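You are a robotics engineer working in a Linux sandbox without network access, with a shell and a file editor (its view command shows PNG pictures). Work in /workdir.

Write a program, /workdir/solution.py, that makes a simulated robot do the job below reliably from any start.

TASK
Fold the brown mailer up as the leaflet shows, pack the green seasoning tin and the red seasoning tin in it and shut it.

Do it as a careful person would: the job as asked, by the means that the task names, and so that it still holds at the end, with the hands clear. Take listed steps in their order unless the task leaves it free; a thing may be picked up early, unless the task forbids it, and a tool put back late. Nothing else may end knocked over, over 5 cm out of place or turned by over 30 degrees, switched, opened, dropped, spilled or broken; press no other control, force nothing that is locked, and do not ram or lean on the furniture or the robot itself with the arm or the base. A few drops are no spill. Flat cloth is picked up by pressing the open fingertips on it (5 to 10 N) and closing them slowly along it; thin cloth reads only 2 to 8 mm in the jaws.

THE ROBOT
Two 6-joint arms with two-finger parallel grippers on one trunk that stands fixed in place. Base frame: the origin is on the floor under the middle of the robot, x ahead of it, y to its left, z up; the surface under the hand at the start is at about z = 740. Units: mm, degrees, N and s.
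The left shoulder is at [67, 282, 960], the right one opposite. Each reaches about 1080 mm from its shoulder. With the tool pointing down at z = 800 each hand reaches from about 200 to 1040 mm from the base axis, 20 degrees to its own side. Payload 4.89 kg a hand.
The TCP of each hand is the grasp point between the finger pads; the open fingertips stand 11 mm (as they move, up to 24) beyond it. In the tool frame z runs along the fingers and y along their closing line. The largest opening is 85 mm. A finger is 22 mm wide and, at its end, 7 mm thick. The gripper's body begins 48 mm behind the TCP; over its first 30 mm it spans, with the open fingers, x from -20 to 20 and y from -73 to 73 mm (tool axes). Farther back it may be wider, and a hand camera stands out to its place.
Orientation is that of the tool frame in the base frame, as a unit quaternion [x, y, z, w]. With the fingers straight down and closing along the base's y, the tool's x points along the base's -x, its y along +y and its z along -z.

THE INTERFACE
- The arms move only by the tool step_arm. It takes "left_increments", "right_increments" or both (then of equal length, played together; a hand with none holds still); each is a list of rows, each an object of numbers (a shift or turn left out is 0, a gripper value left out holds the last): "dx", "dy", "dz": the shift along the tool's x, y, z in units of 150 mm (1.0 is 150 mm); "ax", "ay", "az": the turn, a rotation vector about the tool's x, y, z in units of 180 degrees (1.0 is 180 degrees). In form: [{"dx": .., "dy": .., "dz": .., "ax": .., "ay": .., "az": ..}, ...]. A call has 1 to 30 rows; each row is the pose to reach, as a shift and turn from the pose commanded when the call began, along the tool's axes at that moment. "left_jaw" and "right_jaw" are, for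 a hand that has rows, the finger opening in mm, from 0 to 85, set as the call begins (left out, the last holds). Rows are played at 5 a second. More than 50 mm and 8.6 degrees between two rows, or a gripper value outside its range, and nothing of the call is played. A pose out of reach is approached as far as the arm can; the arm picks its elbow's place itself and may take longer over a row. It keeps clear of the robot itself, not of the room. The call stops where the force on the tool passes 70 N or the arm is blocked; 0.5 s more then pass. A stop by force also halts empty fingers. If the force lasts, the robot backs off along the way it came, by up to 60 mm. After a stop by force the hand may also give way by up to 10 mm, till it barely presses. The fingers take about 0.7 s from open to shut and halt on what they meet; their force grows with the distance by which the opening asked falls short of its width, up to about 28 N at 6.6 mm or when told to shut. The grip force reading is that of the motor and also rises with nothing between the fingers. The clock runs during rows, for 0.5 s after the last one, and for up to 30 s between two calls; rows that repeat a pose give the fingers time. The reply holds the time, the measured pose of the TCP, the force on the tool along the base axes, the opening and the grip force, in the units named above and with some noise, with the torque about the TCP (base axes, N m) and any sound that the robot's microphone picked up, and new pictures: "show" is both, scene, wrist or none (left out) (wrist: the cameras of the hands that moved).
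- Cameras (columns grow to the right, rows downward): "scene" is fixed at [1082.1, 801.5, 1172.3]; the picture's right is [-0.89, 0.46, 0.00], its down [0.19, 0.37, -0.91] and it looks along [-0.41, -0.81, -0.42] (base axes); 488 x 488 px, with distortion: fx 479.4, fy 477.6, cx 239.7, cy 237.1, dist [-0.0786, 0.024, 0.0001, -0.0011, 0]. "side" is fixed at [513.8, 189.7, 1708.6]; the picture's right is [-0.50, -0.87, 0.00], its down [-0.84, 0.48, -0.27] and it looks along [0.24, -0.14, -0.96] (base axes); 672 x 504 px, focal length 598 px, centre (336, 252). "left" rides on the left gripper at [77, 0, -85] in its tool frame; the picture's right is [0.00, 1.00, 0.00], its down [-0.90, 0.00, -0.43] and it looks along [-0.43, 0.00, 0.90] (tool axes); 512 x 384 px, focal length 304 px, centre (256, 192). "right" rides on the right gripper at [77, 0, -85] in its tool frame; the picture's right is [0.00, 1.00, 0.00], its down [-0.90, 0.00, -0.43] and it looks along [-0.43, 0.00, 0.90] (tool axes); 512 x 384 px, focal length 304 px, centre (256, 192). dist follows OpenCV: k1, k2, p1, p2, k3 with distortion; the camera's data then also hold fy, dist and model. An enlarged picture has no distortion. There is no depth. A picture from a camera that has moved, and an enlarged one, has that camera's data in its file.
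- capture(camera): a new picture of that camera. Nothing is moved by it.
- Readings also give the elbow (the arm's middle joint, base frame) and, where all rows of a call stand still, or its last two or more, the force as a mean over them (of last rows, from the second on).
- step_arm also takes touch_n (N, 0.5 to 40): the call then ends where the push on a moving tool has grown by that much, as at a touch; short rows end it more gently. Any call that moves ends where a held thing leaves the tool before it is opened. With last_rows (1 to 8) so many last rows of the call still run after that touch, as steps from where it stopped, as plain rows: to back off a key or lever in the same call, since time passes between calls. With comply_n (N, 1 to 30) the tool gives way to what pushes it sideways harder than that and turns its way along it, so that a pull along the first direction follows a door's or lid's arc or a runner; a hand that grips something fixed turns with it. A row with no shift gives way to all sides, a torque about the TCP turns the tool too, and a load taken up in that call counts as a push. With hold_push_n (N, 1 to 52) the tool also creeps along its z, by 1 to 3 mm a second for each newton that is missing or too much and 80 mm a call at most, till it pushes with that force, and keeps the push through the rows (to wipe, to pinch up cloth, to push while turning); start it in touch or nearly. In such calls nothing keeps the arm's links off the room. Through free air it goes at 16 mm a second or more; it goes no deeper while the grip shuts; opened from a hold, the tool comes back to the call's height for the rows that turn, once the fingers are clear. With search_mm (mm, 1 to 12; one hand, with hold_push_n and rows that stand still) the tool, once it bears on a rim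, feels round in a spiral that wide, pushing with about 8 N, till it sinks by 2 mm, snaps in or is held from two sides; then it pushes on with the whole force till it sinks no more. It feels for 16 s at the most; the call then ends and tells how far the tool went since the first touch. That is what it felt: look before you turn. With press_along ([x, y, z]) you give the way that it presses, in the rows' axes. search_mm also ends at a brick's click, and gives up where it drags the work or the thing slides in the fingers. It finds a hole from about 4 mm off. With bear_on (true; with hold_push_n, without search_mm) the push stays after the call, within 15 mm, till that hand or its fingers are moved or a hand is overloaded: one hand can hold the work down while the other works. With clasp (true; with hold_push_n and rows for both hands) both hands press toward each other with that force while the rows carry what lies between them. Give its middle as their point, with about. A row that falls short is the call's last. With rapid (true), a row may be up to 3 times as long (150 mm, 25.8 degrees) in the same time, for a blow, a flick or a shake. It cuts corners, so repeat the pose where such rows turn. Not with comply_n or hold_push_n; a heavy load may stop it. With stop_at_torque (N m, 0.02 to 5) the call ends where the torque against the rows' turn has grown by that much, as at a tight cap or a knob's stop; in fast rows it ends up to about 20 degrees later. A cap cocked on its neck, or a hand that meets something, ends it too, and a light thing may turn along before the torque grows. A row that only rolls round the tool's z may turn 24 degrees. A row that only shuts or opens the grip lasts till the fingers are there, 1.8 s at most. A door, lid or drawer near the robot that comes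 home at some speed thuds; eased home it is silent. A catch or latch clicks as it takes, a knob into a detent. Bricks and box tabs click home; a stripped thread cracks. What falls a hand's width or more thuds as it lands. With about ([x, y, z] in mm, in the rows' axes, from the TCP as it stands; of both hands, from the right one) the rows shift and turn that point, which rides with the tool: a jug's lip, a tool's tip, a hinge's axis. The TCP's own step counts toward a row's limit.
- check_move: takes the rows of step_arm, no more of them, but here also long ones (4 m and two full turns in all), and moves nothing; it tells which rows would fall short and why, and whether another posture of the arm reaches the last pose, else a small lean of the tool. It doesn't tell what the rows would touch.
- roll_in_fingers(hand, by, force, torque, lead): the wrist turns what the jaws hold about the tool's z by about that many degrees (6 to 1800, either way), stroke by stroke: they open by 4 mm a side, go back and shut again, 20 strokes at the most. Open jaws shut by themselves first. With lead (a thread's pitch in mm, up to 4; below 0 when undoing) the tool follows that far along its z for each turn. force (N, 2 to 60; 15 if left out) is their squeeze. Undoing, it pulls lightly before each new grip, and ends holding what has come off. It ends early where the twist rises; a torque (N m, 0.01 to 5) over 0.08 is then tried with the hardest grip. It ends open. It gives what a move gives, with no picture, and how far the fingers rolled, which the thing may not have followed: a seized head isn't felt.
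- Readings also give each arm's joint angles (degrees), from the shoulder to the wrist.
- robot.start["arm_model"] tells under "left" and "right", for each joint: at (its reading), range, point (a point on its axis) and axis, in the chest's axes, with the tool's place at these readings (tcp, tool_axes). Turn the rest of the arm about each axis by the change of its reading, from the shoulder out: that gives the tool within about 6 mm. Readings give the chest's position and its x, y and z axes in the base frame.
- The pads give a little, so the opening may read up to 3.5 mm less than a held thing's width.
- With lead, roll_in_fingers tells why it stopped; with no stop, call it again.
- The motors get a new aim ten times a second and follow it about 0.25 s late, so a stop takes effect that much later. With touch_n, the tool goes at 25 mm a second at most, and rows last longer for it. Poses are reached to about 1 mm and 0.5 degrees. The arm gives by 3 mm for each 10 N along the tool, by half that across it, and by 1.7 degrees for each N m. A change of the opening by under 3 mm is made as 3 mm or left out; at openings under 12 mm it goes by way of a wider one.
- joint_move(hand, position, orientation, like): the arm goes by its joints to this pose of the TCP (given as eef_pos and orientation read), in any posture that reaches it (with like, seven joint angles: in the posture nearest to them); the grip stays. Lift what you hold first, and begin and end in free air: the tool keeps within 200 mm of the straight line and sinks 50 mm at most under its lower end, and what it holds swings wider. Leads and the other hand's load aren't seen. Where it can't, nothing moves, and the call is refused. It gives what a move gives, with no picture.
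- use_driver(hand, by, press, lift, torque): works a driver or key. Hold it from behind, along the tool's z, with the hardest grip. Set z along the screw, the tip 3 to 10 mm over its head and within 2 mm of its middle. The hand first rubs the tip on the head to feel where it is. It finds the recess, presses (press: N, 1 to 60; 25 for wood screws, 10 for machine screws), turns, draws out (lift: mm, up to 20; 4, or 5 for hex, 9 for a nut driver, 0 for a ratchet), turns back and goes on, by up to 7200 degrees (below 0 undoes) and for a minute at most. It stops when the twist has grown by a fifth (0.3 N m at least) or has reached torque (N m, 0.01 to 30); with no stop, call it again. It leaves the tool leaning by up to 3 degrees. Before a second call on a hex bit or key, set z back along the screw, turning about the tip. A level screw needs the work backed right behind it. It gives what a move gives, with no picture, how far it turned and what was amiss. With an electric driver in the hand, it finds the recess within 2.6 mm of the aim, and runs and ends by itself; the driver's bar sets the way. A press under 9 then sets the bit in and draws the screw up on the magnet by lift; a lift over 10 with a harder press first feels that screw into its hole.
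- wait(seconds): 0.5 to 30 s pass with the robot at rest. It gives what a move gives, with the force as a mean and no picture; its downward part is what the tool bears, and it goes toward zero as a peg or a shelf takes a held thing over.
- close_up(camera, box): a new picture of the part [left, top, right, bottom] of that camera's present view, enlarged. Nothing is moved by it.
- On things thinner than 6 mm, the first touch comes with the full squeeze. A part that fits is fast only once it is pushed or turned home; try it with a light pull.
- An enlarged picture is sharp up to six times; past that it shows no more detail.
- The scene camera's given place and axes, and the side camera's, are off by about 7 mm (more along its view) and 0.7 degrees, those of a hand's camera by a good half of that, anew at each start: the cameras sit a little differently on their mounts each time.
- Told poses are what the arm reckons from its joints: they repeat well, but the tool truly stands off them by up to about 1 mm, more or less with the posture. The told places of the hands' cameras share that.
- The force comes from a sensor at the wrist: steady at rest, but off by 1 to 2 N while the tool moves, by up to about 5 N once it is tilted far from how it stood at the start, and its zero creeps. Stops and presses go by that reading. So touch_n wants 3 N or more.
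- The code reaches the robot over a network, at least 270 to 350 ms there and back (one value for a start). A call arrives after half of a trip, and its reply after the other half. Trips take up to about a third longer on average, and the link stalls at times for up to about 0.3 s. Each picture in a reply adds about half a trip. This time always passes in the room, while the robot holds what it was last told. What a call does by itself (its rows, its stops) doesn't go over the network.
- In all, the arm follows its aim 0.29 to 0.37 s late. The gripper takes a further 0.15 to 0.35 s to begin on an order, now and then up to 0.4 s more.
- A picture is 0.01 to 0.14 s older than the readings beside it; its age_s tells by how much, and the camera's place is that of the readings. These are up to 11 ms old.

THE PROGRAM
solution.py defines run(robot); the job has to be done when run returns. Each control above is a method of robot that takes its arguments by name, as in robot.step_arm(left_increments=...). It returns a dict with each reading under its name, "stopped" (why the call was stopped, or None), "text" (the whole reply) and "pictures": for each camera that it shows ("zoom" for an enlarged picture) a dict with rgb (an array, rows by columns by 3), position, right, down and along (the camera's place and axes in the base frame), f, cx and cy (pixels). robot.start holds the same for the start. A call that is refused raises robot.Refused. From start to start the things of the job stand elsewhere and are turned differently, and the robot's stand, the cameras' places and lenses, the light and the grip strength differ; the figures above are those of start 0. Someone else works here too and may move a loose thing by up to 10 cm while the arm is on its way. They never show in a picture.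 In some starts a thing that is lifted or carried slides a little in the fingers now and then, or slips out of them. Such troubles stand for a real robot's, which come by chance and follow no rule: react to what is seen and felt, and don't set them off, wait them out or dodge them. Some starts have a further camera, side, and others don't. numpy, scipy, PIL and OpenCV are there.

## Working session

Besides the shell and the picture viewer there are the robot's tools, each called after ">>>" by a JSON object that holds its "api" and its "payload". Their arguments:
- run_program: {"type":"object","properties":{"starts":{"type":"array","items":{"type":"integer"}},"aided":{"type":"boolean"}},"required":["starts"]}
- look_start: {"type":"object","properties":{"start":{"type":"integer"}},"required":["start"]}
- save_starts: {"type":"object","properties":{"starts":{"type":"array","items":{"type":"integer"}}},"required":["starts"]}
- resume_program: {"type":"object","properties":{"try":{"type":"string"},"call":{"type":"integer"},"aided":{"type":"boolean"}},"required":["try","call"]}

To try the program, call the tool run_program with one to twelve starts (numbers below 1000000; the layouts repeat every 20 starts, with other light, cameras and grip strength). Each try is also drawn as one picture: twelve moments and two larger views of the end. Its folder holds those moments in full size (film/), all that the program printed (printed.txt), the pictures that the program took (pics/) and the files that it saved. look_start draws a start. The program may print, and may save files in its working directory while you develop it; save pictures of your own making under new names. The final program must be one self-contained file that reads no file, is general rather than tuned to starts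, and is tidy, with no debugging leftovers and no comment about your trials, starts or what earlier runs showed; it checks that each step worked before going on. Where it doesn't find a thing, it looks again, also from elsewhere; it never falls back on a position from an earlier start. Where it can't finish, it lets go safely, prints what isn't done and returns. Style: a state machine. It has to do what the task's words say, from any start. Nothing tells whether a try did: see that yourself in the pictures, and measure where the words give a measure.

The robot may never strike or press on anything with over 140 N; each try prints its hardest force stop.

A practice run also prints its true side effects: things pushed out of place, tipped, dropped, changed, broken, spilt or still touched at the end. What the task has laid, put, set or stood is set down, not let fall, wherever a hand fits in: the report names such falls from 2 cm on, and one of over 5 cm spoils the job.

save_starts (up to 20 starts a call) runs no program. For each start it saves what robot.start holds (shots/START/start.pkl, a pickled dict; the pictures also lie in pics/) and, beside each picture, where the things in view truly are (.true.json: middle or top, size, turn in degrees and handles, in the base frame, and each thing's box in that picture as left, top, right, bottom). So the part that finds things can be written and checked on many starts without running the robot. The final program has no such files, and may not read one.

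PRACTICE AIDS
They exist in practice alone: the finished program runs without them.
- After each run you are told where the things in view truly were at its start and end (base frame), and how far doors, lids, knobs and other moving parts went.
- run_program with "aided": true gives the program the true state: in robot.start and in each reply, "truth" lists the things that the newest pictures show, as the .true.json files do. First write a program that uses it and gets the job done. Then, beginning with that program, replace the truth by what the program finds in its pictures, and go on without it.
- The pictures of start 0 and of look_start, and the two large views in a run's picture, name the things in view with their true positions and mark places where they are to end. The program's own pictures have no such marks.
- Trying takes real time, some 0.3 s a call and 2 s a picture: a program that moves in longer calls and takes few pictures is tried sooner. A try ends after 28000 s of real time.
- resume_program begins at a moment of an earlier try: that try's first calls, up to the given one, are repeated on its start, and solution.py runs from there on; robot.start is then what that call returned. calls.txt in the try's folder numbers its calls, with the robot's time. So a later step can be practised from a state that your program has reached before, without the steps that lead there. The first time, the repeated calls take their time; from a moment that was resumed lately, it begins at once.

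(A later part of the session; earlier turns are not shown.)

View /workdir/runs/084_start21/film.png

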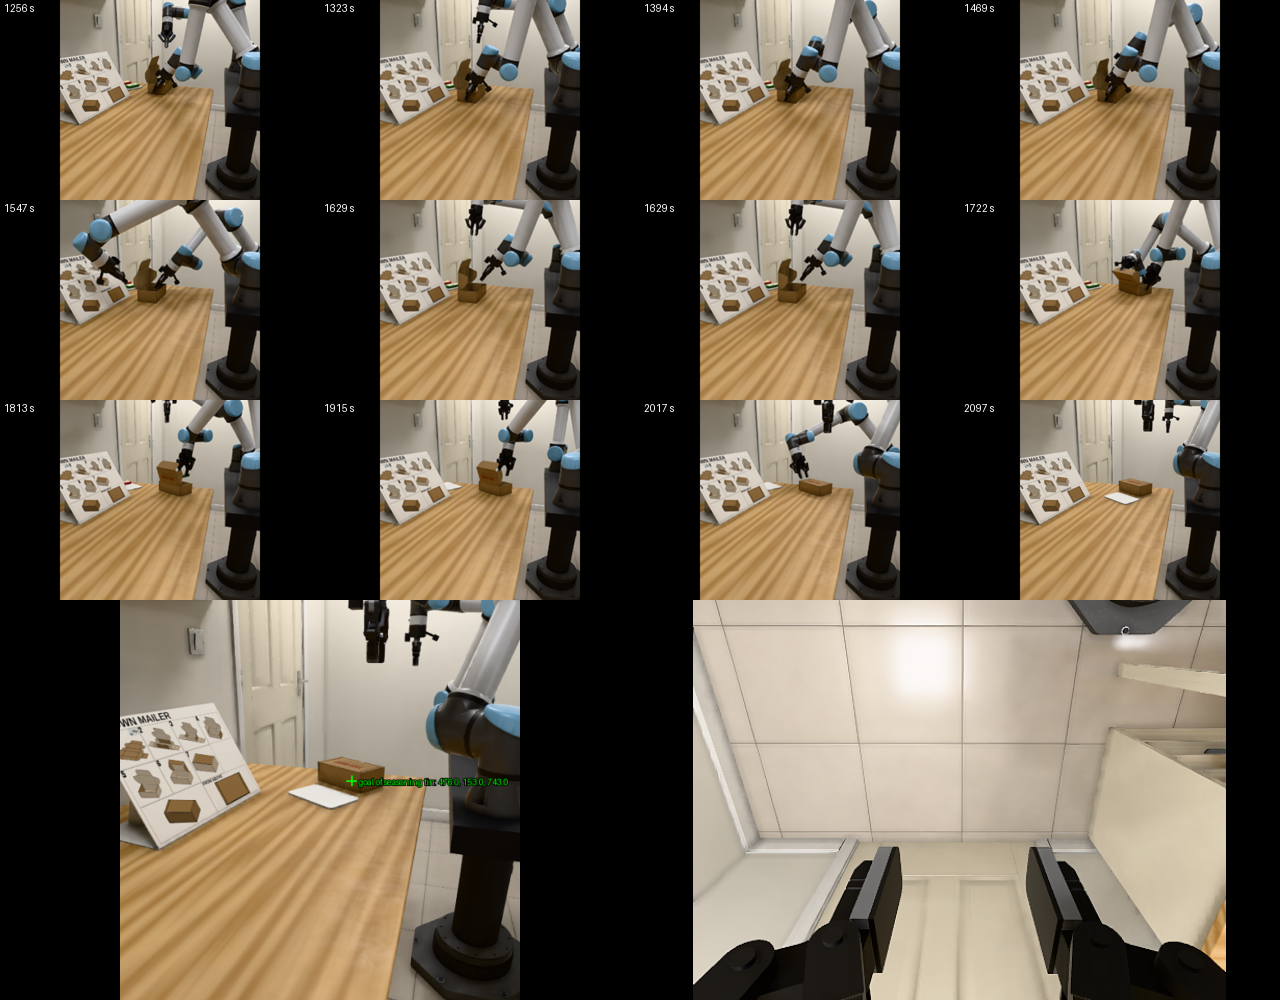

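```bash
cd /workdir && cat tmp/dryall.sh && (nohup bash tmp/dryall.sh > tmp/dryall.out 2>&1 &) ; sed -n 1,380p src/h_job.py
```

```text
cd /workdir; (python3 tmp/dry.py 0 1 2 3 4 5 6 7 8 9 > tmp/o1.txt 2>&1 & python3 tmp/dry.py 10 11 12 13 14 15 16 17 18 19 > tmp/o2.txt 2>&1; wait); cat tmp/o1.txt tmp/o2.txt | cut -c1-330

# ---------------------------------------------------------------- the job

MOVED = 12.0  # a thing that is seen this far off has moved
FAIR = 0.8  # a thing that is seen less plainly than this is not seen


class Job:
    """The state machine. A state does its step, checks it, and raises Trouble if it has to be tried again."""

    TRIES = 4

    def __init__(self, robot):
        self.rig = Rig(robot)
        self.eyes = Eyes(self.rig)
        self.planner = self.table = self.box = self.board = self.home = self.parking = self.stations = None
        self.folds, self.outcomes, self.firm, self.locked, self.tins, self.slots = {}, [], set(), [], {}, {}
        self.stage = self.holding = self.held = self.carried = None
        self.states = [
            ("survey the table", self.survey),
            ("move the board aside", self.park_board),
            ("calibrate the cameras on the blank", self.calibrate),
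            ("crease the front wall", partial(self.crease, "crease front", "front")),
            ("crease the tuck flap", partial(self.crease, "crease tuck", "tuck")),
            ("fold the back wall up", self.fold_back),
            ("fold the front wall up", self.fold_front),
            ("fold the first back ear in", partial(self.fold_ear, "first ears", 1)),
            ("fold the first front ear in", partial(self.fold_ear, "first ears", -1)),
            ("stand the walls upright", self.straighten_walls),
            ("crease the first side", partial(self.crease, "first side", "side")),
            ("roll the first side over", partial(self.roll_side, "first side")),
            ("fold the second back ear in", partial(self.fold_ear, "second ears", 1)),
            ("fold the second front ear in", partial(self.fold_ear, "second ears", -1)),
            ("crease the second side", partial(self.crease, "second side", "side")),
            ("roll the second side over", partial(self.roll_side, "second side")),
            ("fold one wing in", partial(self.fold_wing, "second wing")),
            ("fold the other wing in", partial(self.fold_wing, "first wing")),
            ("fold the tuck flap", self.fold_tuck),
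            ("pack the green tin", partial(self.pack, "green")),
            ("pack the red tin", partial(self.pack, "red")),
            ("shut the lid", self.shut),
            ("put the board back", self.return_board)]

    def run(self):
        state, tries = 0, 0
        while state < len(self.states):
            name, action = self.states[state]
            try:
                if tries:
                    self.recover()
                action()
                print("done:", name)
                state, tries = state + 1, 0
            except Trouble as trouble:
                print(f"trouble ({name}): {trouble}")
                tries += 1
                if tries == self.TRIES:
                    self.give_up(state)
                    break
                if isinstance(trouble, NoWay) and self.stage:
                    self.stations.update(self.planner.replan(self.stations, self.stage, spot_of(self.box)))
        self.clear_hands()

    def recover(self):
        """After trouble: draw back a hand that is at the work, and see what has become of the mailer."""
        rig = self.rig
        for hand in set(HANDS) - rig.busy:
            if np.linalg.norm(rig.force(hand)) > 12:
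                rig.move(hand, shift(12 * unit(rig.force(hand))) @ rig.aim[hand])
                rig.aim[hand] = rig.pose(hand)
            if not self.carried and rig.clearance(hand, rig.joints(hand), rig.opening(hand), self.blocks())[0] < 0:
                rig.jaw(hand, max(rig.opening(hand), 28))
                rig.move(hand, rig.aim[hand] @ shift(0, 0, -70), step=15)
        if self.stations:
            self.put_tin_down()
            self.see_mailer()

    def give_up(self, state):
        undone = [name for name, _ in self.states[state:]]
        try:
            self.recover()
        except Trouble as trouble:
            print("trouble (let go):", trouble)
        if self.home is not None and len(undone) > 1:
            try:
                self.return_board()
                undone.pop()
            except Trouble as trouble:
                print("trouble (put the board back):", trouble)
        print("NOT DONE:", "; ".join(undone))

    def clear_hands(self):
        try:
            self.release()
            for hand in HANDS:
                self.rig.rest(hand, self.blocks())
        except Trouble as trouble:
            print("NOT DONE: take the hands away:", trouble)

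    # ------------------------------------------------ what is where

    def blocks(self, mailer=True, board=True):
        blocks = list(self.planner.blocks) if self.planner else []
        if mailer and self.box is not None:
            blocks += panel_blocks(self.box, self.folds)
        if board and self.board is not None:
            blocks.append(board_block(self.board))
        return blocks

    def find(self, name, hands, points, measure, wish, coming=None, glance=False, tried=()):
        """Look from one place after another, till a thing is plainly where it was thought to be or two views agree.

        `measure` notes what a picture shows, and returns how far off the thing was and how plainly it is seen.
        A glance is a first picture from where the hand stands.
        """
        hands, tried, doubt = [hand for hand in hands if hand not in self.rig.busy], list(tried), 0
        for attempt in range(7):
            try:
                if glance and not attempt:
                    picture = self.eyes.capture(hands[0])
                else:
                    picture = self.eyes.look(hands, points(), wish, self.blocks(), tried, coming)
            except NoWay:
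                continue
            moved, plain = measure(picture, doubt)
            if moved < MOVED and plain > (FAIR if attempt or glance else 1):
                return picture
            doubt += plain < FAIR
        raise Trouble(f"the {name} is not found")

    def see_mailer(self, hands=HANDS, side=0, height=1.0, **options):
        """Returns how far the mailer is from where it was thought to be. Folds that changed are seen from two sides."""
        before, points, pictures = self.box, outline_of(self.folds), []
        wishes = [vec(0.15 * side, -0.45, height)]
        if self.outcomes:
            changing = np.vstack([outline_of({**self.folds, **outcome}, outcome) for outcome in self.outcomes])
            points = np.vstack([points[::2], changing[np.linspace(0, len(changing) - 1, len(points)).astype(int)]])
            wishes.append(vec(0.85 * (side or 1), 0.15, height))
        for wish in wishes:
            pictures.append(self.find("mailer", hands, lambda: place(self.box, points),
                                      partial(self.measure_mailer, earlier=pictures), self.box[:3, :3] @ wish,
                                      tried=[picture.camera[:3, 3] for picture in pictures], **options))
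        self.outcomes = []
        return offset(before, self.box)

    def measure_mailer(self, picture, doubt, earlier=()):
        box, plain, folds = self.eyes.mailer([picture, *earlier], self.box, self.folds, self.outcomes, self.firm, doubt)
        moved = offset(box, self.box)
        if plain > FAIR:
            self.box = box
            self.folds.update(folds)
        return moved, plain

    def fold(self, name):
        return self.folds.get(name, 0.0)

    def expect(self, *outcomes):
        """The folds are about to change to one of some outcomes, likely to the first, or else not at all."""
        before = {name: self.fold(name) for outcome in outcomes for name in outcome if name not in self.firm}
        self.outcomes = [{name: outcome.get(name, before[name]) for name in before} for outcome in (*outcomes, {})]
        self.folds.update(self.outcomes[0])

    def see_board(self, hands=HANDS, **options):
        """Returns how far the board is from where it was thought to be."""
        def measure(picture, doubt):
            board, plain = self.eyes.board(picture, lying(self.board), doubt)
            moved = offset(board, lying(self.board))
            if plain > FAIR:
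                self.board = alike(spot_of(board), self.board)
            return moved, plain

        before = lying(self.board)
        self.find("board", hands, lambda: place(lying(self.board), BOARD_OUTLINE * 1.5), measure, Z, **options)
        return offset(before, lying(self.board))

    def see_tin(self, colour, hands, **options):
        """Returns how far a tin is from where it was thought to be."""
        def measure(picture, doubt):
            tin, plain = self.eyes.tin(picture, colour, self.tins[colour], doubt)
            moved = offset(tin, self.tins[colour])
            if plain > FAIR:
                self.tins[colour] = self.resting(tin)
            return moved, plain

        before = self.tins.setdefault(colour, lying(self.board, TABLE + BOARD[2]))
        wish = self.box[:3, :3] @ vec(0, -0.25, 1) if self.in_box(before) else Z
        self.find(f"{colour} tin", hands, lambda: place(self.tins[colour], TIN_OUTLINE * 3), measure, wish, **options)
        return offset(before, self.tins[colour])

    def in_box(self, tin):
        return (abs(spot_of(inverse(self.box) @ tin)[:2]) < (85, 50)).all()

    def resting(self, tin):
        """A tin's pose, level and at the height of what is under it."""
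        on_board = (abs(spot_of(inverse(lying(self.board)) @ tin)[:2]) < BOARD[:2] / 2).all()
        return lying(spot_of(tin), TABLE + (BOARD[2] if on_board else CARD if self.in_box(tin) else 0))

    def survey(self):
        self.table, leaflet, blank, self.board = self.eyes.layout()
        self.planner = Planner(self.rig, self.table, leaflet)
        self.box = lying(blank)
        self.see_mailer()
        self.see_board()
        self.parking, self.stations = self.planner.plan(spot_of(self.box), self.board)

    def calibrate(self):
        """Both cameras look at the blank from all sides, which tells how they sit on their mounts."""
        self.bring_mailer("crease front")
        pictures = []
        for hand, bearing in itertools.product(HANDS, (0, 90, 180, 270)):
            points = place(self.box, outline_of(self.folds))
            picture = self.eyes.look([hand], points, vec(cos(bearing), sin(bearing), 1.8), self.blocks(), [])
            moved, plain = self.measure_mailer(picture, 0)
            if plain > FAIR:
                pictures.append(picture)
                if moved > 2.5 * MOVED:
                    raise Trouble("the blank was moved")
        if min(sum(picture.hand == hand for picture in pictures) for hand in HANDS) < 3:
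            raise Trouble("the blank is not plainly seen")
        self.box = self.eyes.calibrate(pictures, self.box)

    # ------------------------------------------------ moving things over the table

    def next_leg(self, way, grips, opening, blocks, longest):
        """The hand and the grip that take a thing farthest along a way, and that part of the way."""
        lengths = np.cumsum(np.linalg.norm(np.diff(way, axis=0, prepend=way[:1]) * (1, 1, 3), axis=1))
        way, best = way[:max(2, np.searchsorted(lengths, longest))], None
        for hand, grip in itertools.product(HANDS, grips):
            poses = np.concatenate([lying(way[:1]) @ grip @ shift(0, 0, -90), lying(way) @ grip])
            room, joints, _, _ = self.planner.reach(hand, poses, blocks, opening)
            count = np.cumprod((room > 8) & (abs(np.diff(joints[:, 5], prepend=joints[0, 5])) < 90)).sum() - 1
            merit = count + min(room[:count + 1].min(), 40) / 50 if count > 1 else 0
            if merit and (best is None or merit > best[0]):
                best = (merit, hand, grip, way[:count])
        if best is None:
            raise NoWay("neither hand can move the thing on")
        return best[1:]

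    def drag(self, hand, grip, opening, leg, gains, force, see):
        """Press on a thing and draw it along, unless it has moved. The fingers slip, so they go farther by the gains."""
        rig, slip = self.rig, (np.asarray(gains) - 1) * (leg - leg[0])
        poses = lying(leg + slip - slip[-1] / 2) @ grip
        rig.transfer(hand, shift(95 * Z) @ poses[0], self.blocks(), jaw=opening)
        if see([hand], glance=True) > MOVED:
            return False
        rig.fly(hand, shift(95 * Z) @ poses[0], self.blocks())
        rig.ease(hand, shift(10 * Z) @ poses[0])
        if not rig.touch(hand, 18, force=4):
            raise Trouble("the fingers met nothing to drag")
        poses[:, 2, 3] = rig.aim[hand][2, 3]
        stop = rig.push(hand, np.concatenate([[rig.aim[hand]] * 3, poses[1:]]), force, -Z, step=15, angle=3)
        rig.move(hand, shift(95 * Z) @ rig.aim[hand])
        rig.aim[hand] = rig.pose(hand)
        if stop:
            raise Trouble(f"the drag was stopped: {stop}")
        return True

    def move_board(self, goal):
        self.release()
        for _ in range(8):
            if np.linalg.norm(self.board[:2] - goal[:2]) < 12 and abs(wrap(2 * (self.board[2] - goal[2]))) < 14:
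                return
            blocks = self.blocks(board=False)
            way = self.planner.slide(BOARD_OUTLINE, self.board, alike(goal, self.board), blocks)
            if way is None:
                raise Trouble("there is no free way for the board")
            hand, grip, leg = self.next_leg(way, [BOARD_PRESS, HALF_TURN @ BOARD_PRESS], 70, blocks, 700)
            if self.drag(hand, grip, 70, leg, 1.0, 12, self.see_board):
                self.home = leg[0] if self.home is None else self.home
                self.board = leg[-1]
                self.see_board([hand])
        raise Trouble("the board does not get to its place")

    def park_board(self):
        self.move_board(self.parking)

    def return_board(self):
        self.stage = None
        self.release()
        self.see_board()
        self.move_board(self.home)

    def wall_hold(self, wall):
        return "high wall" if self.fold(("wing", wall)) > 45 else "low wall"

    def carry(self, hand, grip, leg):
        """Take the box along by a finished side wall."""
        rig, wall = self.rig, 1 if grip[0, 3] > 0 else -1
        self.hold(self.wall_hold(wall), hand, -wall, bear=False)
        rig.rest(other(hand), self.blocks())
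        rig.unload(hand)
        start, rig.load[hand] = rig.aim[hand], np.zeros((1, 4))
        stop = rig.move(hand, shift(2 * Z) @ lying(leg[1:]) @ inverse(self.box) @ start, step=15, angle=4)
        rig.load[hand] = NO_LOAD
        self.box, self.held = (lying(spot_of(rig.aim[hand] @ inverse(start) @ pose)) for pose in (self.box, self.held))
        if stop:
            self.release()
            raise Trouble(f"the box was not carried along: {stop}")
        rig.bear(hand, HOLDS[self.wall_hold(wall)].force)

    def in_place(self, stage):
        """Whether the mailer is at the spot of a stage, or near it with room enough."""
        (goal, hand, side, planned), here = self.stations[stage], spot_of(self.box)
        margin = min(self.planner.margin(STAGES[stage], hand, side, here[None])[0],
                     self.planner.off_board(STAGES[stage], side, here[None], self.board)[0])
        off = np.linalg.norm(vec(*(here - goal)[:2], 3 * wrap(here[2] - goal[2])))
        return off < 9 or off < (45 if self.locked else 22) and margin > min(planned - 10, 12)

    def bring_mailer(self, stage):
        self.stage, gains = stage, vec(1.25, 1.25, 1.7)
        for _ in range(16):
            if self.in_place(stage):
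                return
            blocks = self.blocks(mailer=False)
            way = self.planner.slide(outline_of(self.folds), spot_of(self.box), self.stations[stage][0], blocks)
            if way is None:
                raise NoWay("there is no free way for the mailer")
            with contextlib.suppress(NoWay):
                grips = [sided(HOLDS[self.wall_hold(wall)].pose, -wall) for wall in self.locked]
                self.carry(*self.next_leg(way, grips, 20, blocks, 900))
                continue
            if self.slots:
                raise NoWay("neither hand reaches a wall of the box")
            self.release()
            flat = self.fold("back") < 30
            grips = [turn(Z, angle) @ FLOOR_PRESS for angle in (0, 90, 180, 270)] if flat else [LEANING_PRESS]
            mover, grip, leg = self.next_leg(way, grips, 80, blocks, 230 if flat else 130)
            if self.drag(mover, grip, 80, circling(leg), gains, 15, self.see_mailer):
                self.box = lying(leg[-1])
                self.see_mailer([mover])
                asked, went = leg[-1] - leg[0], spot_of(self.box) - leg[0]
                if np.linalg.norm(asked[:2]) > 60:
                    gains[:2] = np.clip(gains[0] * (asked[:2] @ asked[:2]) / max(asked[:2] @ went[:2], 1), 1.0, 1.6)
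                if abs(asked[2]) > 10:
                    gains[2] = np.clip(gains[2] / max(wrap(went[2]) / asked[2], 0.1), 1.0, 2.4)
        raise Trouble("the mailer does not get to its place")

    # ------------------------------------------------ holding the mailer

    def hold(self, name, hand, side, bear=True):
        """Have a hand hold the mailer, for work on the given side, while the other hand watches."""
        rig, hold = self.rig, HOLDS[name]
        if self.holding == (name, hand, side):
            if bear:
                self.see_mailer([other(hand)], side)
            sunk = TABLE + hold.pose[2, 3] - rig.pose(hand)[2, 3]
            if offset(self.box, self.held) < 14 and sunk < (4 if name == "high wall" else 12):
                if bear and rig.force(hand)[2] < 0.6 * hold.force:
                    rig.bear(hand, hold.force)
                return
        self.release()
        for _ in range(4):
            entry, pose = self.box @ sided([hold.entry, hold.pose], side)
            rig.transfer(hand, entry, self.blocks(), jaw=hold.opening)
            with rig.staying(hand):
                if self.see_mailer([other(hand)], side, coming=rig.balls_at(hand, [entry, pose])) < MOVED:
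                    break
        else:
            raise Trouble("the mailer does not stay in one place")
        self.holding, self.held = (name, hand, side), self.box
        rig.busy.add(hand)
        try:
            rig.ease(hand, self.box @ sided([hold.entry, hold.near], side))
            if hold.pinch:
                rig.jaw(hand, 0, rows=6)
                met = 6 < rig.opening(hand) < 13
            else:
                met = rig.touch(hand, 18) and abs(rig.pose(hand)[2, 3] - (self.box @ hold.pose)[2, 3]) < 5
            if not met:
                raise Trouble(f"the {hand} hand missed its hold")
            if bear:
                rig.bear(hand, hold.force)
            if self.see_mailer([other(hand)], side, glance=True) > MOVED:
                raise Trouble("the mailer moved away from under the hand")
        except Trouble:
            self.release()
            raise

    def release(self):
        if self.holding:
```

```bash
cd /workdir && sed -n 381,705p src/h_job.py
```

```text
            (name, hand, side), rig = self.holding, self.rig
            rig.rest(other(hand), self.blocks())
            self.holding = None
            rig.busy.discard(hand)
            rig.unload(hand)
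            if HOLDS[name].pinch:
                rig.jaw(hand, HOLDS[name].opening)
            rig.go(hand, self.held @ sided([HOLDS[name].near, HOLDS[name].entry], side), step=25)

    def prepare(self, stage):
        """Get a stage ready. Returns the working hand, its side, and a function that places its ways."""
        _, hand, side, _ = self.stations[stage]
        for _ in range(2):
            self.bring_mailer(stage)
            self.hold(STAGES[stage].hold_name, other(hand), side)
            if self.in_place(stage):
                break
        return hand, side, lambda poses: self.box @ sided(poses, side)

    # ------------------------------------------------ folding

    def crease(self, stage, name):
        """Catch a free edge of the flat card and push it up, so that it stays off the table."""
        rig, edge = self.rig, EDGES[name]
        hand, side, at = self.prepare(stage)
        if self.edge_height(name, side) < 9:
            rig.transfer(hand, at(edge.at(0, 8, 40)), self.blocks(), jaw=20)
            self.expect(*([{("inner", side): 22}, {("top", side): 16, ("inner", side): 4}] if name == "side" else [{name: 17}]))
            rig.go(hand, at(edge.at(0, 8, 6)))
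            if not rig.touch(hand, 14):
                raise Trouble("the fingers did not find the table")
            height = rig.pose(hand)[2, 3] - tip_reach(20) - TABLE + 0.7
            rig.go(hand, [at(edge.at(0, 7, height))] * 2)
            inward = -self.box[:3, :3] @ (edge.out * (side, 1, 1))
            rig.push(hand, [rig.aim[hand]] * 7, edge.force, inward)
            angles = list(np.linspace(0, edge.angle, int(edge.angle * edge.length / 171) + 1)[1:]) + [edge.angle]
            rig.push(hand, at([edge.at(angle) for angle in angles]) @ inverse(at(edge.at(0))) @ rig.aim[hand], edge.force, inward)
            rig.go(hand, at([edge.at(edge.angle, 8), edge.at(0, 12, 0.7 * edge.length * sin(edge.angle))]), step=8)
            rig.go_by(hand, 30 * Z)
            self.see_mailer([hand], side)
        if self.edge_height(name, side) < 9:
            raise Trouble("the edge still lies on the table")

    def edge_height(self, name, side):
        edge = EDGES[name]
        tip = (edge.hinge + edge.out * edge.length) * (side, 1, 0)
        return place(panel_poses(self.folds)[("inner", side) if name == "side" else name], tip)[2]

    def overfold(self, hand, at, end):
        """Creases spring back, so a wall is held well past upright for a while."""
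        self.rig.go(hand, at([on_wall(end, angle) for angle in list(np.linspace(82, 156, 8)) + [156, 156]]), step=12)
        self.rig.wait(14)
        self.rig.go(hand, at([on_wall(end, angle) for angle in np.linspace(150, 72, 7)] + [on_wall(end, 72, 12)]), step=12)

    def fold_back(self):
        rig = self.rig
        hand, side, at = self.prepare("back")
        flat = self.fold("back") < 50
        rig.transfer(hand, at(shift(25 * Z) @ UNDER_LID[0] if flat else on_wall(1, 58, 45)), self.blocks(), jaw=20)
        self.expect({"back": 90, "lid": 2, "tuck": 19, ("back ear", 1): -15, ("back ear", -1): -15}, {"back": 68})
        if flat:
            rig.go(hand, at(UNDER_LID[:2]))
            rig.go(hand, at(UNDER_LID[2:]), step=5)
            rig.go(hand, at(LID_OVER), step=20)
            rig.go(hand, at(LID_OVER[-2:2:-1] + [on_wall(1, 58, 45)]), step=25)
        rig.go(hand, at(on_wall(1, 62, 8)))
        self.overfold(hand, at, 1)
        rig.go(hand, at(on_wall(1, 72, 35)))
        self.see_mailer([hand], side)
        if self.fold("back") < 82:
            raise Trouble("the back wall does not stay upright")

    def fold_front(self):
        rig = self.rig
        hand, side, at = self.prepare("front")
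        flat = self.fold("front") < 45
        rig.transfer(hand, at(shift(25 * Z) @ UNDER_FRONT[0] if flat else shift(40 * Z) @ on_wall(-1, 62, 25)),
                     self.blocks(), jaw=20)
        self.expect({"front": 90, ("front ear", 1): -15, ("front ear", -1): -15}, {"front": 55})
        if flat:
            rig.go(hand, at(UNDER_FRONT[:2]))
            rig.go(hand, at(UNDER_FRONT[2:]), step=5)
            rig.go(hand, at([on_wall(-1, angle) for angle in (50, 60, 72)]))
        else:
            rig.go(hand, at(on_wall(-1, 62, 25)))
        self.overfold(hand, at, -1)
        rig.go_by(hand, 60 * Z)
        self.see_mailer([hand], side)
        if self.fold("front") < 82:
            raise Trouble("the front wall does not stay upright")

    def fold_ear(self, stage, end):
        rig = self.rig
        hand, side, at = self.prepare(stage)
        wall, ear = ("back", ("back ear", side)) if end > 0 else ("front", ("front ear", side))
        entry, *way = ear_way(end, np.clip(self.fold(wall) - 2, 80, 92))
        rig.transfer(hand, at(entry), self.blocks(), jaw=0)
        self.expect({ear: 90, wall: 78}, {ear: 90})
        rig.go(hand, at(way[0]))
        rig.go(hand, at(way[1:] + way[-1:]), step=12, angle=7)
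        rig.wait(12)
        rig.go(hand, at(way[-2:5:-1] + [shift(15, 0, 60) @ way[6]]), step=15)
        self.see_mailer([hand], side)
        if self.fold(ear) < 75:
            raise Trouble("the ear does not stay in")

    def straighten_walls(self):
        """The side wall only fits over the ears if the front and back walls stand upright."""
        hand, side, at = self.prepare("first side")
        rig, leaning = self.rig, {wall: 89 for wall in ("front", "back") if self.fold(wall) < 88}
        if "front" in leaning:
            way = [flank((55, y, 40), Y, 0, 15) for y in (-85, -52)]
            rig.transfer(hand, shift(60 * Z) @ at(way[0]), self.blocks(), jaw=0)
            rig.go(hand, at([way[0], way[1], way[1], way[0]]), step=8)
            rig.go_by(hand, 60 * Z)
        if "back" in leaning:
            up = vec(cos(35) * sin(45), sin(35) * sin(45), cos(45))
            way = [tool((78, y, 35), -up, np.cross(np.cross(up, Z), -up)) for y in (90, 63)]
            rig.transfer(hand, at(shift(80, 5, 20) @ way[0]), self.blocks(), jaw=0)
            rig.go(hand, at(way[0]))
            rig.go(hand, at([way[1], way[1], way[0]]), step=8)
            rig.go(hand, at(shift(80, 5, 20) @ way[0]))
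        if leaning:
            self.expect(leaning)
            self.see_mailer([hand], side)
            if min(map(self.fold, leaning)) < 83:
                raise Trouble("a wall still leans outward")

    def squeeze_side(self, hand, at):
        """Pinch the double wall shut, which brings its tabs over the slots. Tells whether it did.

        The tabs may jam on the floor on their way; lifting in the grip frees them.
        """
        rig = self.rig
        for _ in range(3):
            rig.go(hand, [at(SQUEEZE)] * 6, jaw=7)
            if rig.opening(hand) > 12:
                rig.go(hand, [at(shift(10 * Z) @ SQUEEZE)] * 4, step=2)
            if rig.opening(hand) < 12:
                rig.move(hand, at(SQUEEZE), step=2)
                return True
            rig.go(hand, [rig.aim[hand]] * 3 + [at(SQUEEZE)], step=4, jaw=28)
        return False

    def roll_side(self, stage):
        """Raise the side flap, roll it over the ears, and press its tabs into the floor's slots."""
        rig = self.rig
        hand, side, at = self.prepare(stage)
        chain = [(name, side) for name in ("outer", "top", "inner")]
        flat = self.fold(chain[0]) < 30
        rig.transfer(hand, at(shift(30 * Z) @ SIDE_UP[0] if flat else shift(70, 0, 50) @ ROLL[3][0]), self.blocks(),
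                     jaw=20 if flat else ROLL[3][1])
        self.expect(*(dict(zip(chain, angles)) for angles in ((90, 93, 86), (89, 76, 95), (52, 35, 70))))
        if flat:
            rig.go(hand, at(SIDE_UP[0]))
            rig.go(hand, at(SIDE_UP[1:6]), step=5)
            rig.go(hand, at(SIDE_UP[6:]), step=12)
        else:
            rig.go(hand, at(shift(70, 0, 8) @ ROLL[3][0]))
        for pose, opening in ROLL if flat else ROLL[3:]:
            rig.go(hand, [at(pose)] * 2, step=8, angle=7, jaw=opening)
        squeezed = self.squeeze_side(hand, at)
        if squeezed:
            rig.push(hand, [rig.aim[hand]] * 16, 48, -Z)
            rig.push(hand, [rig.aim[hand]] * 12, 30, -Z, jaw=20)
        rig.go(hand, rig.aim[hand] @ shift(0, 0, -110))
        rig.aim[hand] = rig.pose(hand)
        self.see_mailer([hand], side)
        home = rig.clicks >= 2 or abs(sum(map(self.fold, chain)) - 270) < 12
        if not (squeezed and home and abs(self.fold(chain[0]) - 90) < 8):
            raise Trouble("the side wall is not locked")
        rig.clicks = 0
        self.locked.append(side)
        fixed = {"front": 89.5, "back": 90, ("front ear", side): 90, ("back ear", side): 90, **dict(zip(chain, (89.6, 93.5, 86)))}
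        self.folds.update(fixed)
        self.firm.update(fixed)

    def fold_wing(self, stage):
        rig = self.rig
        hand, side, at = self.prepare(stage)
        entry, *way = wing_way(self.fold("back") + self.fold("lid") - 90)
        rig.transfer(hand, at(entry), self.blocks(), jaw=0)
        self.expect({("wing", side): 98, "lid": self.fold("lid")})
        rig.go(hand, at(way[0]))
        rig.go(hand, at(way[1:] + way[-1:]), step=12, angle=7)
        rig.wait(12)
        rig.go(hand, at(way[-2:3:-1] + [shift(15, -50, 30) @ way[4]]), step=15)
        self.see_mailer([hand], side)
        if self.fold(("wing", side)) < 88:
            raise Trouble("the wing does not stay in")

    def fold_tuck(self):
        rig = self.rig
        hand, side, at = self.prepare("tuck")
        lid, tuck = self.fold("back") + self.fold("lid") - 90, self.fold("tuck")
        rig.transfer(hand, at(on_tuck(lid, tuck, 30) @ shift(0, 0, -55)), self.blocks(), jaw=40)
        self.expect({"lid": -18, "tuck": 69})
        rig.go(hand, at(on_tuck(lid, tuck, 30)), step=15)
        rig.go(hand, [at(on_tuck(lid, tuck))] * 6, jaw=0)
        if rig.opening(hand) > 1.5:
            rig.go(hand, at([on_tuck(*step) for step in TUCK_OVER if step[1] > tuck + 10]), step=12, angle=5)
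            rig.wait(12)
            rig.go(hand, at([on_tuck(-40, 110), on_tuck(-25, 80)]), step=12, angle=5)
        rig.jaw(hand, 40, rows=3)
        rig.go(hand, rig.aim[hand] @ shift(0, 0, -70))
        self.see_mailer([hand], side)
        if self.fold("tuck") < 60 or self.fold("lid") > -11:
            raise Trouble("the tuck flap does not stay folded, with the lid leaning back")

    # ------------------------------------------------ packing and shutting

    def way_to_tin(self, colour, hand):
        """The poses that lead a hand down to a tin, which it takes by its long sides."""
        tin = self.tins[colour]
        if self.in_box(tin):
            x, y, yaw = alike(spot_of(inverse(self.box) @ tin), vec(0, 0, 0))
            return self.box @ np.array(TIN_IN + [tin_rest(x, -3 * abs(x) / SLOT, y) @ turn(Z, yaw)]) @ TIN_GRIP
        grips = np.array([tin, tin @ HALF_TURN, self.box]) @ TIN_GRIP
        rooms, joints, _, _ = self.planner.reach(hand, grips, self.blocks(board=False), 76)
        merits = np.minimum(rooms, 25) - abs(joints[:, 5] - joints[2, 5]) / 20
        return np.array([shift(60 * Z), shift(30 * Z), np.eye(4)]) @ grips[merits[:2].argmax()]

    def pick(self, colour, hand):
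        rig, opening = self.rig, 66 if self.in_box(self.tins[colour]) else 76
        for _ in range(4):
            rig.transfer(hand, self.way_to_tin(colour, hand)[0], self.blocks(), jaw=opening)
            if self.see_tin(colour, [hand], glance=True) < MOVED:
                break
        else:
            raise Trouble("the tin does not stay in one place")
        way = self.way_to_tin(colour, hand)
        rig.fly(hand, way[0], self.blocks())
        if rig.move(hand, way[1:], step=10, touch_n=8) is None or gap(rig.pose(hand), way[-1])[0] < 7:
            rig.jaw(hand, 40, rows=6)
        if TIN[0] - 5 < rig.opening(hand) < TIN[0] + 3:
            rig.load[hand], self.carried = TIN_LOAD, (colour, hand, way)
        else:
            rig.jaw(hand, opening)
        self.back_out(hand, way)
        if not self.carried:
            raise Trouble("the fingers missed the tin")

    def back_out(self, hand, way):
        """Go back up a way that leads down."""
        above = [pose for pose in way[:0:-1] if pose[2, 3] > self.rig.aim[hand][2, 3] + 3]
        self.rig.go(hand, above + [way[0]], step=15)

    def set_down(self, hand, way):
        """Lead a tin along a way, lower it till it rests, and take the hand back."""
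        rig = self.rig
        if rig.move(hand, way[1:], step=10, touch_n=15) or not rig.touch(hand, 14):
            self.back_out(hand, way)
            raise Trouble("the tin does not come to rest where it should")
        rig.load[hand], self.carried = NO_LOAD, None
        rig.jaw(hand, 61)
        rig.go(hand, [rig.aim[hand] @ shift(0, 0, -30), *way[-3::-1]], step=15)

    def put_tin_down(self):
        """Put a tin that is still in the hand back where it lay. One that has slipped out is sought under the hand."""
        if self.carried:
            (colour, hand, way), rig = self.carried, self.rig
            if len(rig.load[hand]) and rig.opening(hand) > TIN[0] - 6:
                rig.transfer(hand, way[0], self.blocks(), step=30)
                self.set_down(hand, [*way[:-1], shift(6 * Z) @ way[-1]])
            else:
                self.tins[colour] = self.resting(rig.pose(hand) @ inverse(TIN_GRIP))
                rig.load[hand], self.carried = NO_LOAD, None

    def packed(self, colour):
        """Whether a tin lies in the box and leaves room for the wings, the tuck flap and the other tin."""
        corners = place(inverse(self.box) @ self.tins[colour], TIN_OUTLINE)
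        if abs(corners[:, 0]).max() < 74 and -50 < corners[:, 1].min() < -30 and abs(corners[:, 0].mean()) > 24:
            self.slots[colour] = np.sign(corners[:, 0].mean()) * SLOT
        return colour in self.slots

    def pack(self, colour):
        rig, hand = self.rig, self.stations["pack"][1]
        self.bring_mailer("pack")
        self.release()
        self.see_board([hand])
        self.see_tin(colour, [hand], glance=colour not in self.tins)
        if self.packed(colour):
            return
        x = -SLOT if SLOT in self.slots.values() else SLOT
        way = np.array(TIN_IN + [tin_rest(x, 8, y=2), tin_rest(x, 6)])
        self.pick(colour, hand)
        for _ in range(4):
            rig.transfer(hand, self.box @ way[0] @ TIN_GRIP, self.blocks(), step=30)
            with rig.staying(hand):
                side = rig.arms[other(hand)].side * self.box[1, 0] * 2
                if self.see_mailer([other(hand)], side, coming=rig.balls_at(hand, self.box @ way @ TIN_GRIP)) < MOVED:
                    break
        grip, plain = self.eyes.held_tin(self.eyes.capture(hand), colour)
        if plain < FAIR or rig.opening(hand) < TIN[0] - 6:
            raise Trouble("the tin is not seen in the hand")
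        if gap(grip, TIN_GRIP)[0] > 10 or gap(grip, TIN_GRIP)[1] > 8:
            raise Trouble("the tin has slid in the fingers")
        self.set_down(hand, self.box @ way @ grip)
        self.tins[colour] = self.box @ shift(x, 5, CARD)
        self.see_mailer([hand], height=1.6)
        self.see_tin(colour, [hand], glance=True)
        if not self.packed(colour):
            raise Trouble("the tin does not lie in its place")

    def shut(self):
        """One fingertip brings the lid down while the other guides the tuck flap behind the front wall."""
        rig = self.rig
        hand, side, at = self.prepare("shut")
        start = shift(6 * Y) @ on_lid(min(self.fold("back") + self.fold("lid") - 96, -10), *LID_DOWN[0][1:])
        rig.transfer(hand, at(start @ shift(0, 0, -45)), self.blocks(), jaw=85)
        self.expect({"lid": 90, "tuck": 90}, {"lid": 54, "tuck": 60})
        rig.go(hand, at(start), step=15)
        rig.go(hand, at([on_lid(*step) for step in LID_DOWN[1:]]), step=12)
        for step in TUCK_IN + LID_HOME:
            rig.go(hand, [at(on_lid(*step))] * 2, step=6, angle=5, jaw=step[3])
        rig.wait(12)
        rig.go_by(hand, 80 * Z, step=10)
        self.release()
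        self.see_mailer(side=side, height=0.45)
        if self.fold("back") + self.fold("lid") < 175:
            raise Trouble("the lid is not shut")


def run(robot):
    Job(robot).run()
```

```bash
cd /workdir && cat src/b_arm.py
```

```text
# ---------------------------------------------------------------- arms and hands

TRUNK = block(np.eye(4), (-150, -560, 0), (150, 560, 920))
NO_LOAD = np.zeros((0, 4))


def tip_reach(opening):
    """How far the fingertips stand beyond the TCP at this opening."""
    return 24.2 - 57.0 * (0.9949 - np.sqrt(1 - (opening / 114.0 - 0.101) ** 2))


def tool(point, along, camera, opening=0.0, x=0.0, y=0.0):
    """The TCP pose that puts the spot (x, y) of the fingertips' plane at a point.

    The fingers run in the direction `along`, and the hand's camera lies on the side of `camera`.
    """
    along = unit(along)
    closing = unit(np.cross(along, camera))
    pose = np.eye(4)
    pose[:3, :3] = np.column_stack([np.cross(closing, along), closing, along])
    pose[:3, 3] = np.asarray(point, float) - pose[:3, :3] @ vec(x, y, tip_reach(opening))
    return pose


def hand_balls(opening):
    """Balls (x, y, z, radius) that make up a hand, in its tool frame."""
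    tip, half = tip_reach(opening), opening / 2
    pairs = [(0, half + 4, tip - 11, 12), (0, half + 7, tip - 30, 13), (0, half + 21, tip - 51, 15),
             (0, half / 2 + 6, tip - 60, 20), (0, 46 + opening / 7, -60, 18), (0, 16, -74, 28),
             (-40, 10, -99, 24), (80, 10, -96, 25)]
    singles = [(52, 0, -108, 16), (0, 0, -120, 45), (0, 0, -165, 45), (0, 0, -205, 45)]
    return np.array([(x, side * y, z, r) for x, y, z, r in pairs for side in (-1, 1)] + singles, float)


class Arm:
    """Kinematics of one arm in its elbow-up posture."""

    LINK_BALLS = [(0, 0.0, 70), (0, 0.25, 57), (0, 0.5, 57), (0, 0.7, 57), (0, 0.89, 80), (1, 0.23, 74), (2, 0.0, 62),
                  (2, 0.25, 55), (2, 0.5, 55), (2, 0.75, 50), (3, 0.0, 60), (4, 0.0, 60), (4, 1.0, 60)]

    def __init__(self, start, hand):
        model = start["arm_model"][hand]
        points = np.array(model["point"]) + start["chest position"]
        normal = vec(*model["axis"][1])
        self.side = 1.0 if hand == "left" else -1.0
        self.base = points[0]
        self.limits = np.delete(np.array(model["range"]), 2, axis=0)
        in_plane = points - np.outer((points - self.base) @ normal, normal)
        self.upper = np.linalg.norm(in_plane[3] - in_plane[1])
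        self.fore = np.linalg.norm(in_plane[4] - in_plane[3])
        self.offset = (points[6] - self.base) @ normal
        tcp = vec(*model["tcp"]) + start["chest position"]
        along = np.cross(normal, model["axis"][5]) * self.side
        self.length = (tcp - points[5]) @ along
        self.wrist = (tcp - points[5]) @ vec(*model["axis"][5]) * self.side

    def solve(self, poses):
        """Joint angles (n x 6) for TCP poses, and the room left to the arm's limits (about mm)."""
        poses = np.asarray(poses).reshape(-1, 4, 4)
        along, x_axis = poses[:, :3, 2], poses[:, :3, 0]
        centre = poses[:, :3, 3] - self.length * along - self.base
        radius = np.maximum(np.hypot(centre[:, 0], centre[:, 1]), abs(self.offset) + 1e-6)
        heading = np.arctan2(centre[:, 1], centre[:, 0]) - np.arcsin(self.offset / radius)
        out = np.stack([np.cos(heading), np.sin(heading), 0 * heading], 1)
        normal = np.cross(Z, out)
        link = np.cross(along, normal)
        link /= np.linalg.norm(link, axis=1, keepdims=True) + 1e-9
        wrist = centre - self.wrist * link
        r, h = (wrist * out).sum(1), wrist[:, 2]
        span = np.hypot(r, h)
        bend = np.arccos(np.clip((span ** 2 - self.upper ** 2 - self.fore ** 2) / (2 * self.upper * self.fore), -1, 1))
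        lean = np.arctan2(r, h) - np.arctan2(self.fore * np.sin(bend), self.upper + self.fore * np.cos(bend))
        pitch = np.arctan2(link[:, 2], (link * out).sum(1))
        swing = np.arccos(np.clip(-self.side * (along * normal).sum(1), -1, 1))
        roll = self.side * np.arctan2((np.cross(link, x_axis) * along).sum(1), -(link * x_axis).sum(1))
        joints = np.degrees(np.stack([-self.side * heading, lean, bend, lean + bend + pitch, swing, roll], 1))
        slack = np.minimum(joints - self.limits[:, 0], self.limits[:, 1] - joints)
        slack[:, 2] = self.limits[2, 1] - joints[:, 2]
        slack[:, 4] = 75.0 - abs(joints[:, 4] - 90.0)
        near = np.minimum(radius - 260.0, centre[:, 0] - 150.0)
        return joints, np.min([2.5 * slack.min(1), self.upper + self.fore - span, near], axis=0)

    def frames(self, joints):
        """TCP poses (n x 4 x 4) and the ends of the links (n x 6 x 3) for joint angles."""
        heading, lean, bend, pitch, swing, roll = np.asarray(joints).reshape(-1, 6).T[:, :, None]
        out = cos(heading) * X - self.side * sin(heading) * Y
        normal = np.cross(Z, out)
        elbow = self.upper * (sin(lean) * out + cos(lean) * Z)
        fore = elbow + self.fore * (sin(lean + bend) * out + cos(lean + bend) * Z)
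        link = cos(pitch - lean - bend) * out + sin(pitch - lean - bend) * Z
        aside = self.offset * normal
        centre = fore + aside + self.wrist * link
        along = sin(swing) * np.cross(normal, link) - self.side * cos(swing) * normal
        x_axis = self.side * sin(roll) * np.cross(along, link) - cos(roll) * link
        poses = np.zeros((len(out), 4, 4)) + np.eye(4)
        poses[:, :3] = np.stack([x_axis, np.cross(along, x_axis), along, self.base + centre + self.length * along], 2)
        return poses, np.stack([1.35 * aside, elbow + 1.35 * aside, elbow, fore, fore + aside, centre], 1) + self.base

    def balls(self, joints, hand):
        """Centres (n x k x 3) and radii (k) of the balls of the hand and then of the arm."""
        poses, ends = self.frames(joints)
        links = np.stack([ends[:, k] * (1 - part) + ends[:, k + 1] * part for k, part, _ in self.LINK_BALLS], 1)
        return np.concatenate([place(poses, hand[:, :3]), links], 1), np.r_[hand[:, 3], [b[2] for b in self.LINK_BALLS]]


def apart(centres, radii, others, their_radii):
    """The clearance between two sets of balls, for each of the first set's n places."""
    squares = (centres ** 2).sum(-1)[..., None] + (others ** 2).sum(-1)[..., None, :]
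    squares = squares - 2 * centres @ np.swapaxes(others, -1, -2)
    return (np.sqrt(np.maximum(squares, 0)) - radii[:, None] - their_radii).min((-1, -2))


class Rig:
    """The two hands: their moves, their readings and their cameras."""

    MARGIN = 28.0

    def __init__(self, robot):
        self.robot = robot
        self.readings = dict(robot.start)
        self.arms = {hand: Arm(robot.start, hand) for hand in HANDS}
        self.aim = {hand: self.pose(hand) for hand in HANDS}
        self.resting = {hand: tool((340, 540 * self.arms[hand].side, 1120), -Z, -X, 85) for hand in HANDS}
        self.load = {hand: NO_LOAD for hand in HANDS}
        self.random = np.random.default_rng(0)
        self.busy = set()
        self.clicks = 0

    def call(self, control, **arguments):
        try:
            reply = getattr(self.robot, control)(**arguments)
        except self.robot.Refused as refusal:
            raise Trouble(f"the robot refused a move ({refusal})")
        self.readings.update(reply)
        self.clicks += sum(line.count("click") for line in reply["text"].splitlines() if line.startswith("heard"))
        return reply

    def pose(self, hand):
        pose = shift(self.readings[hand + "_eef_pos"])
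        pose[:3, :3] = Rotation.from_quat(self.readings[hand + "_orientation"]).as_matrix()
        return pose

    def force(self, hand):
        return vec(*self.readings[hand + "_contact_force"])

    def opening(self, hand):
        return float(np.clip(self.readings[hand + "_grip_width"], 0, 85))

    def joints(self, hand):
        return np.delete(self.readings[hand + "_joint angles"], 2)

    def balls(self, hand):
        """The balls of an arm as it stands."""
        centres, radii = self.arms[hand].balls(self.joints(hand), hand_balls(self.opening(hand)))
        return centres[0], radii

    def wait(self, seconds):
        self.call("wait", seconds=seconds)

    def move(self, hand, poses, step=40.0, angle=8.0, jaw=None, **options):
        """Lead the TCP through poses. Returns why it stopped short, or None."""
        rows = []
        for pose in np.asarray(poses).reshape(-1, 4, 4):
            rows += between(rows[-1] if rows else self.aim[hand], pose, step, angle)
        if jaw is not None:
            options[hand + "_jaw"] = float(jaw)
        for _ in range(len(rows) // 30 + 6):
            part, increments = rows[:30], []
            for change in inverse(self.aim[hand]) @ np.array(part):
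                amounts = np.r_[change[:3, 3] / 150, Rotation.from_matrix(change[:3, :3]).as_rotvec() / np.pi]
                increments.append(dict(zip(("dx", "dy", "dz", "ax", "ay", "az"), amounts.tolist())))
            reply = self.call("step_arm", **{hand + "_increments": increments}, **options)
            stop = reply["stopped"] or ("out of reach" if "out of reach" in reply["text"] else None)
            self.aim[hand] = self.pose(hand) if stop or "hold_push_n" in options else part[-1]
            if stop and "left the tool" in stop:
                if len(self.load[hand]):
                    self.load[hand] = NO_LOAD
                    return stop
                rows = rows[int(np.argmin([sum(gap(self.aim[hand], row)) for row in part])):]
                rows = between(self.aim[hand], rows[0], step, angle) + rows[1:]
                continue
            rows = rows[30:]
            if stop or not rows:
                return stop
        return stop

    def go(self, hand, poses, **options):
        """A move that has to arrive."""
        stop = self.move(hand, poses, **options)
        if stop:
            raise (NoWay if stop == "out of reach" else Trouble)(f"the {hand} hand was stopped: {stop}")

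    def ease(self, hand, poses, force=12.0):
        """A slow move that has to arrive without meeting anything."""
        self.go(hand, poses, step=10, touch_n=force)

    def go_by(self, hand, offset, **options):
        self.go(hand, shift(offset) @ self.aim[hand], **options)

    def jaw(self, hand, opening, rows=5):
        self.move(hand, [self.aim[hand]] * rows, jaw=opening)

    def touch(self, hand, depth, force=3.5):
        """Feel downward. Tells whether something was met."""
        return self.move(hand, shift(-depth * Z) @ self.aim[hand], step=1.5, touch_n=force) is not None

    def push(self, hand, poses, force, direction, **options):
        """Lead the TCP through poses while it keeps pushing in a direction."""
        along = (self.aim[hand][:3, :3].T @ direction).tolist()
        return self.move(hand, poses, hold_push_n=force, press_along=along, **options)

    def bear(self, hand, force):
        """Press down, and keep pressing while the other hand works."""
        for _ in range(3):
            self.push(hand, [self.aim[hand]] * 8, force, -Z, bear_on=True)
            if self.force(hand)[2] > 0.7 * force:
                return
        raise Trouble(f"the {hand} hand finds nothing to press on")

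    def unload(self, hand):
        """Take a downward push off, and find out where the freed hand is aimed."""
        for _ in range(6):
            if self.force(hand)[2] < 4:
                break
            self.move(hand, [shift(np.clip(self.force(hand)[2] / 3, 2, 10) * Z) @ self.aim[hand]] * 2)
        self.aim[hand] = self.pose(hand)

    def clearance(self, hand, joints, opening, blocks, others=None):
        """How far the arm keeps from the table, the blocks and the other arm at these joint angles."""
        shape = np.vstack([hand_balls(opening), self.load[hand]])
        centres, radii = self.arms[hand].balls(joints, shape)
        free = np.minimum(distance(centres, blocks), centres[..., 2] - TABLE) - radii
        trunk = distance(centres[:, :len(shape)], [TRUNK]) - shape[:, 3]
        others = self.balls(other(hand)) if others is None else others
        return np.min([free.min(1), trunk.min(1), apart(centres, radii, *others) - 15], axis=0)

    def balls_at(self, hand, poses):
        """The balls of an arm at all of these poses together."""
        centres, radii = self.arms[hand].balls(self.arms[hand].solve(poses)[0], hand_balls(50))
        return centres.reshape(-1, 3), np.tile(radii, len(centres))

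    @contextlib.contextmanager
    def staying(self, hand):
        """A hand stays where it is while the other one moves."""
        self.busy.add(hand)
        try:
            yield
        finally:
            self.busy.discard(hand)

    def rest(self, hand, blocks):
        """Take an arm out of the other one's way, unless it is busy."""
        if hand not in self.busy:
            self.fly(hand, self.resting[hand], blocks)

    def detours(self, hand, ends, count=800):
        """Ways (n x 4 sets of joint angles) between two poses by two stops, the shortest first."""
        arm = self.arms[hand]
        joints = arm.solve(ends)[0]
        amount = self.random.uniform(0, 1, (count, 1, 1)) ** 0.7
        amount[0] = 0
        rising = self.random.choice((1.0, 1.0, 0.1), (count, 2, 1))
        aside = self.random.normal(0, 1, (count, 2, 3)) * (170, 170, 50) * (1 - 0.6 * rising)
        away = (self.random.uniform(0, 380, (count, 2, 1)) * Z
                - self.random.uniform(-30, 130, (count, 2, 1)) * ends[:, :3, 2])
        stops = np.tile(ends, (count, 1, 1, 1))
        stops[..., :3, 3] += amount * (aside + rising * away)
        middle, room = arm.solve(stops)
        ways = np.concatenate([np.tile(joints[0], (count, 1, 1)), middle.reshape(-1, 2, 6),
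                               np.tile(joints[1], (count, 1, 1))], 1)
        ways = ways[(room.reshape(-1, 2).min(1) > 5) | (amount.ravel() == 0)]
        return ways[np.argsort(np.linalg.norm(np.diff(ways, axis=1)[..., :3], axis=2).sum(1))]

    def route(self, hand, goal, opening, blocks):
        """A short way to a pose that keeps clear, and by how much it fails to (0 or less)."""
        arm, ends = self.arms[hand], np.array([self.aim[hand], goal])
        joints, room = arm.solve(ends)
        if room[1] < 0:
            raise NoWay(f"a pose is out of the {hand} arm's reach")
        given, parts = self.clearance(hand, joints, opening, blocks), np.linspace(0, 1, 15)[1:, None]
        ways, best = self.detours(hand, ends), (-np.inf, None)
        for ways in np.array_split(ways, len(ways) // 16 + 1) + [None] * 40:
            if ways is None:
                ways = np.tile(best[1], (16, 1, 1))
                ways[:, 1:3] += self.random.normal(0, 1, (16, 2, 6)) * self.random.uniform(1, 16, (16, 2, 1))
                poses = arm.frames(ways[:, 1:3])[0]
                again, room = arm.solve(poses)
                sound = (room > 5) & (abs(again - ways[:, 1:3].reshape(-1, 6)).max(1) < 1)
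                ways = np.vstack([ways[sound.reshape(-1, 2).all(1)], [best[1]]])
            dense = (ways[:, :-1, None] * (1 - parts) + ways[:, 1:, None] * parts).reshape(-1, 6)
            off = np.linalg.norm(arm.frames(dense)[0][:, None, :3, 3] - ends[:, :3, 3], axis=2)
            wanted = np.minimum(self.MARGIN, (given - 2 + 0.25 * off).min(1))
            spare = (self.clearance(hand, dense, opening, blocks) - wanted).reshape(len(ways), -1).min(1)
            if spare.max() >= 0:
                return ways[np.argmax(spare >= 0)], 0.0
            best = max(best, (spare.max(), ways[spare.argmax()]), key=lambda entry: entry[0])
        return best[::-1]

    def transfer(self, hand, goal, blocks, **options):
        """Go to a pose near the work, which the other arm leaves first."""
        self.rest(other(hand), blocks)
        self.fly(hand, goal, blocks, **options)

    def fly(self, hand, goal, blocks, jaw=None, step=45.0):
        """Go to a pose through free air."""
        if sum(gap(goal, self.aim[hand])) < 2 and jaw is None:
            return
        way, spare = self.route(hand, goal, max(self.opening(hand), jaw or 0), blocks)
        if spare < -15:
            raise NoWay(f"the {hand} hand finds no clear way")
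        poses = []
        for a, b in zip(way[:-1], way[1:]):
            count = int(np.ceil(max(abs(b - a)[:3].max() / 4, abs(b - a).max() / 6)))
            poses += list(self.arms[hand].frames(np.linspace(a, b, count + 1))[0][1:])
        self.go(hand, poses[:-1] + [goal, goal], step=step, jaw=jaw)
        if gap(self.pose(hand), goal)[0] > 1.0:
            self.aim[hand] = self.pose(hand)
            self.go(hand, [goal, goal])
```

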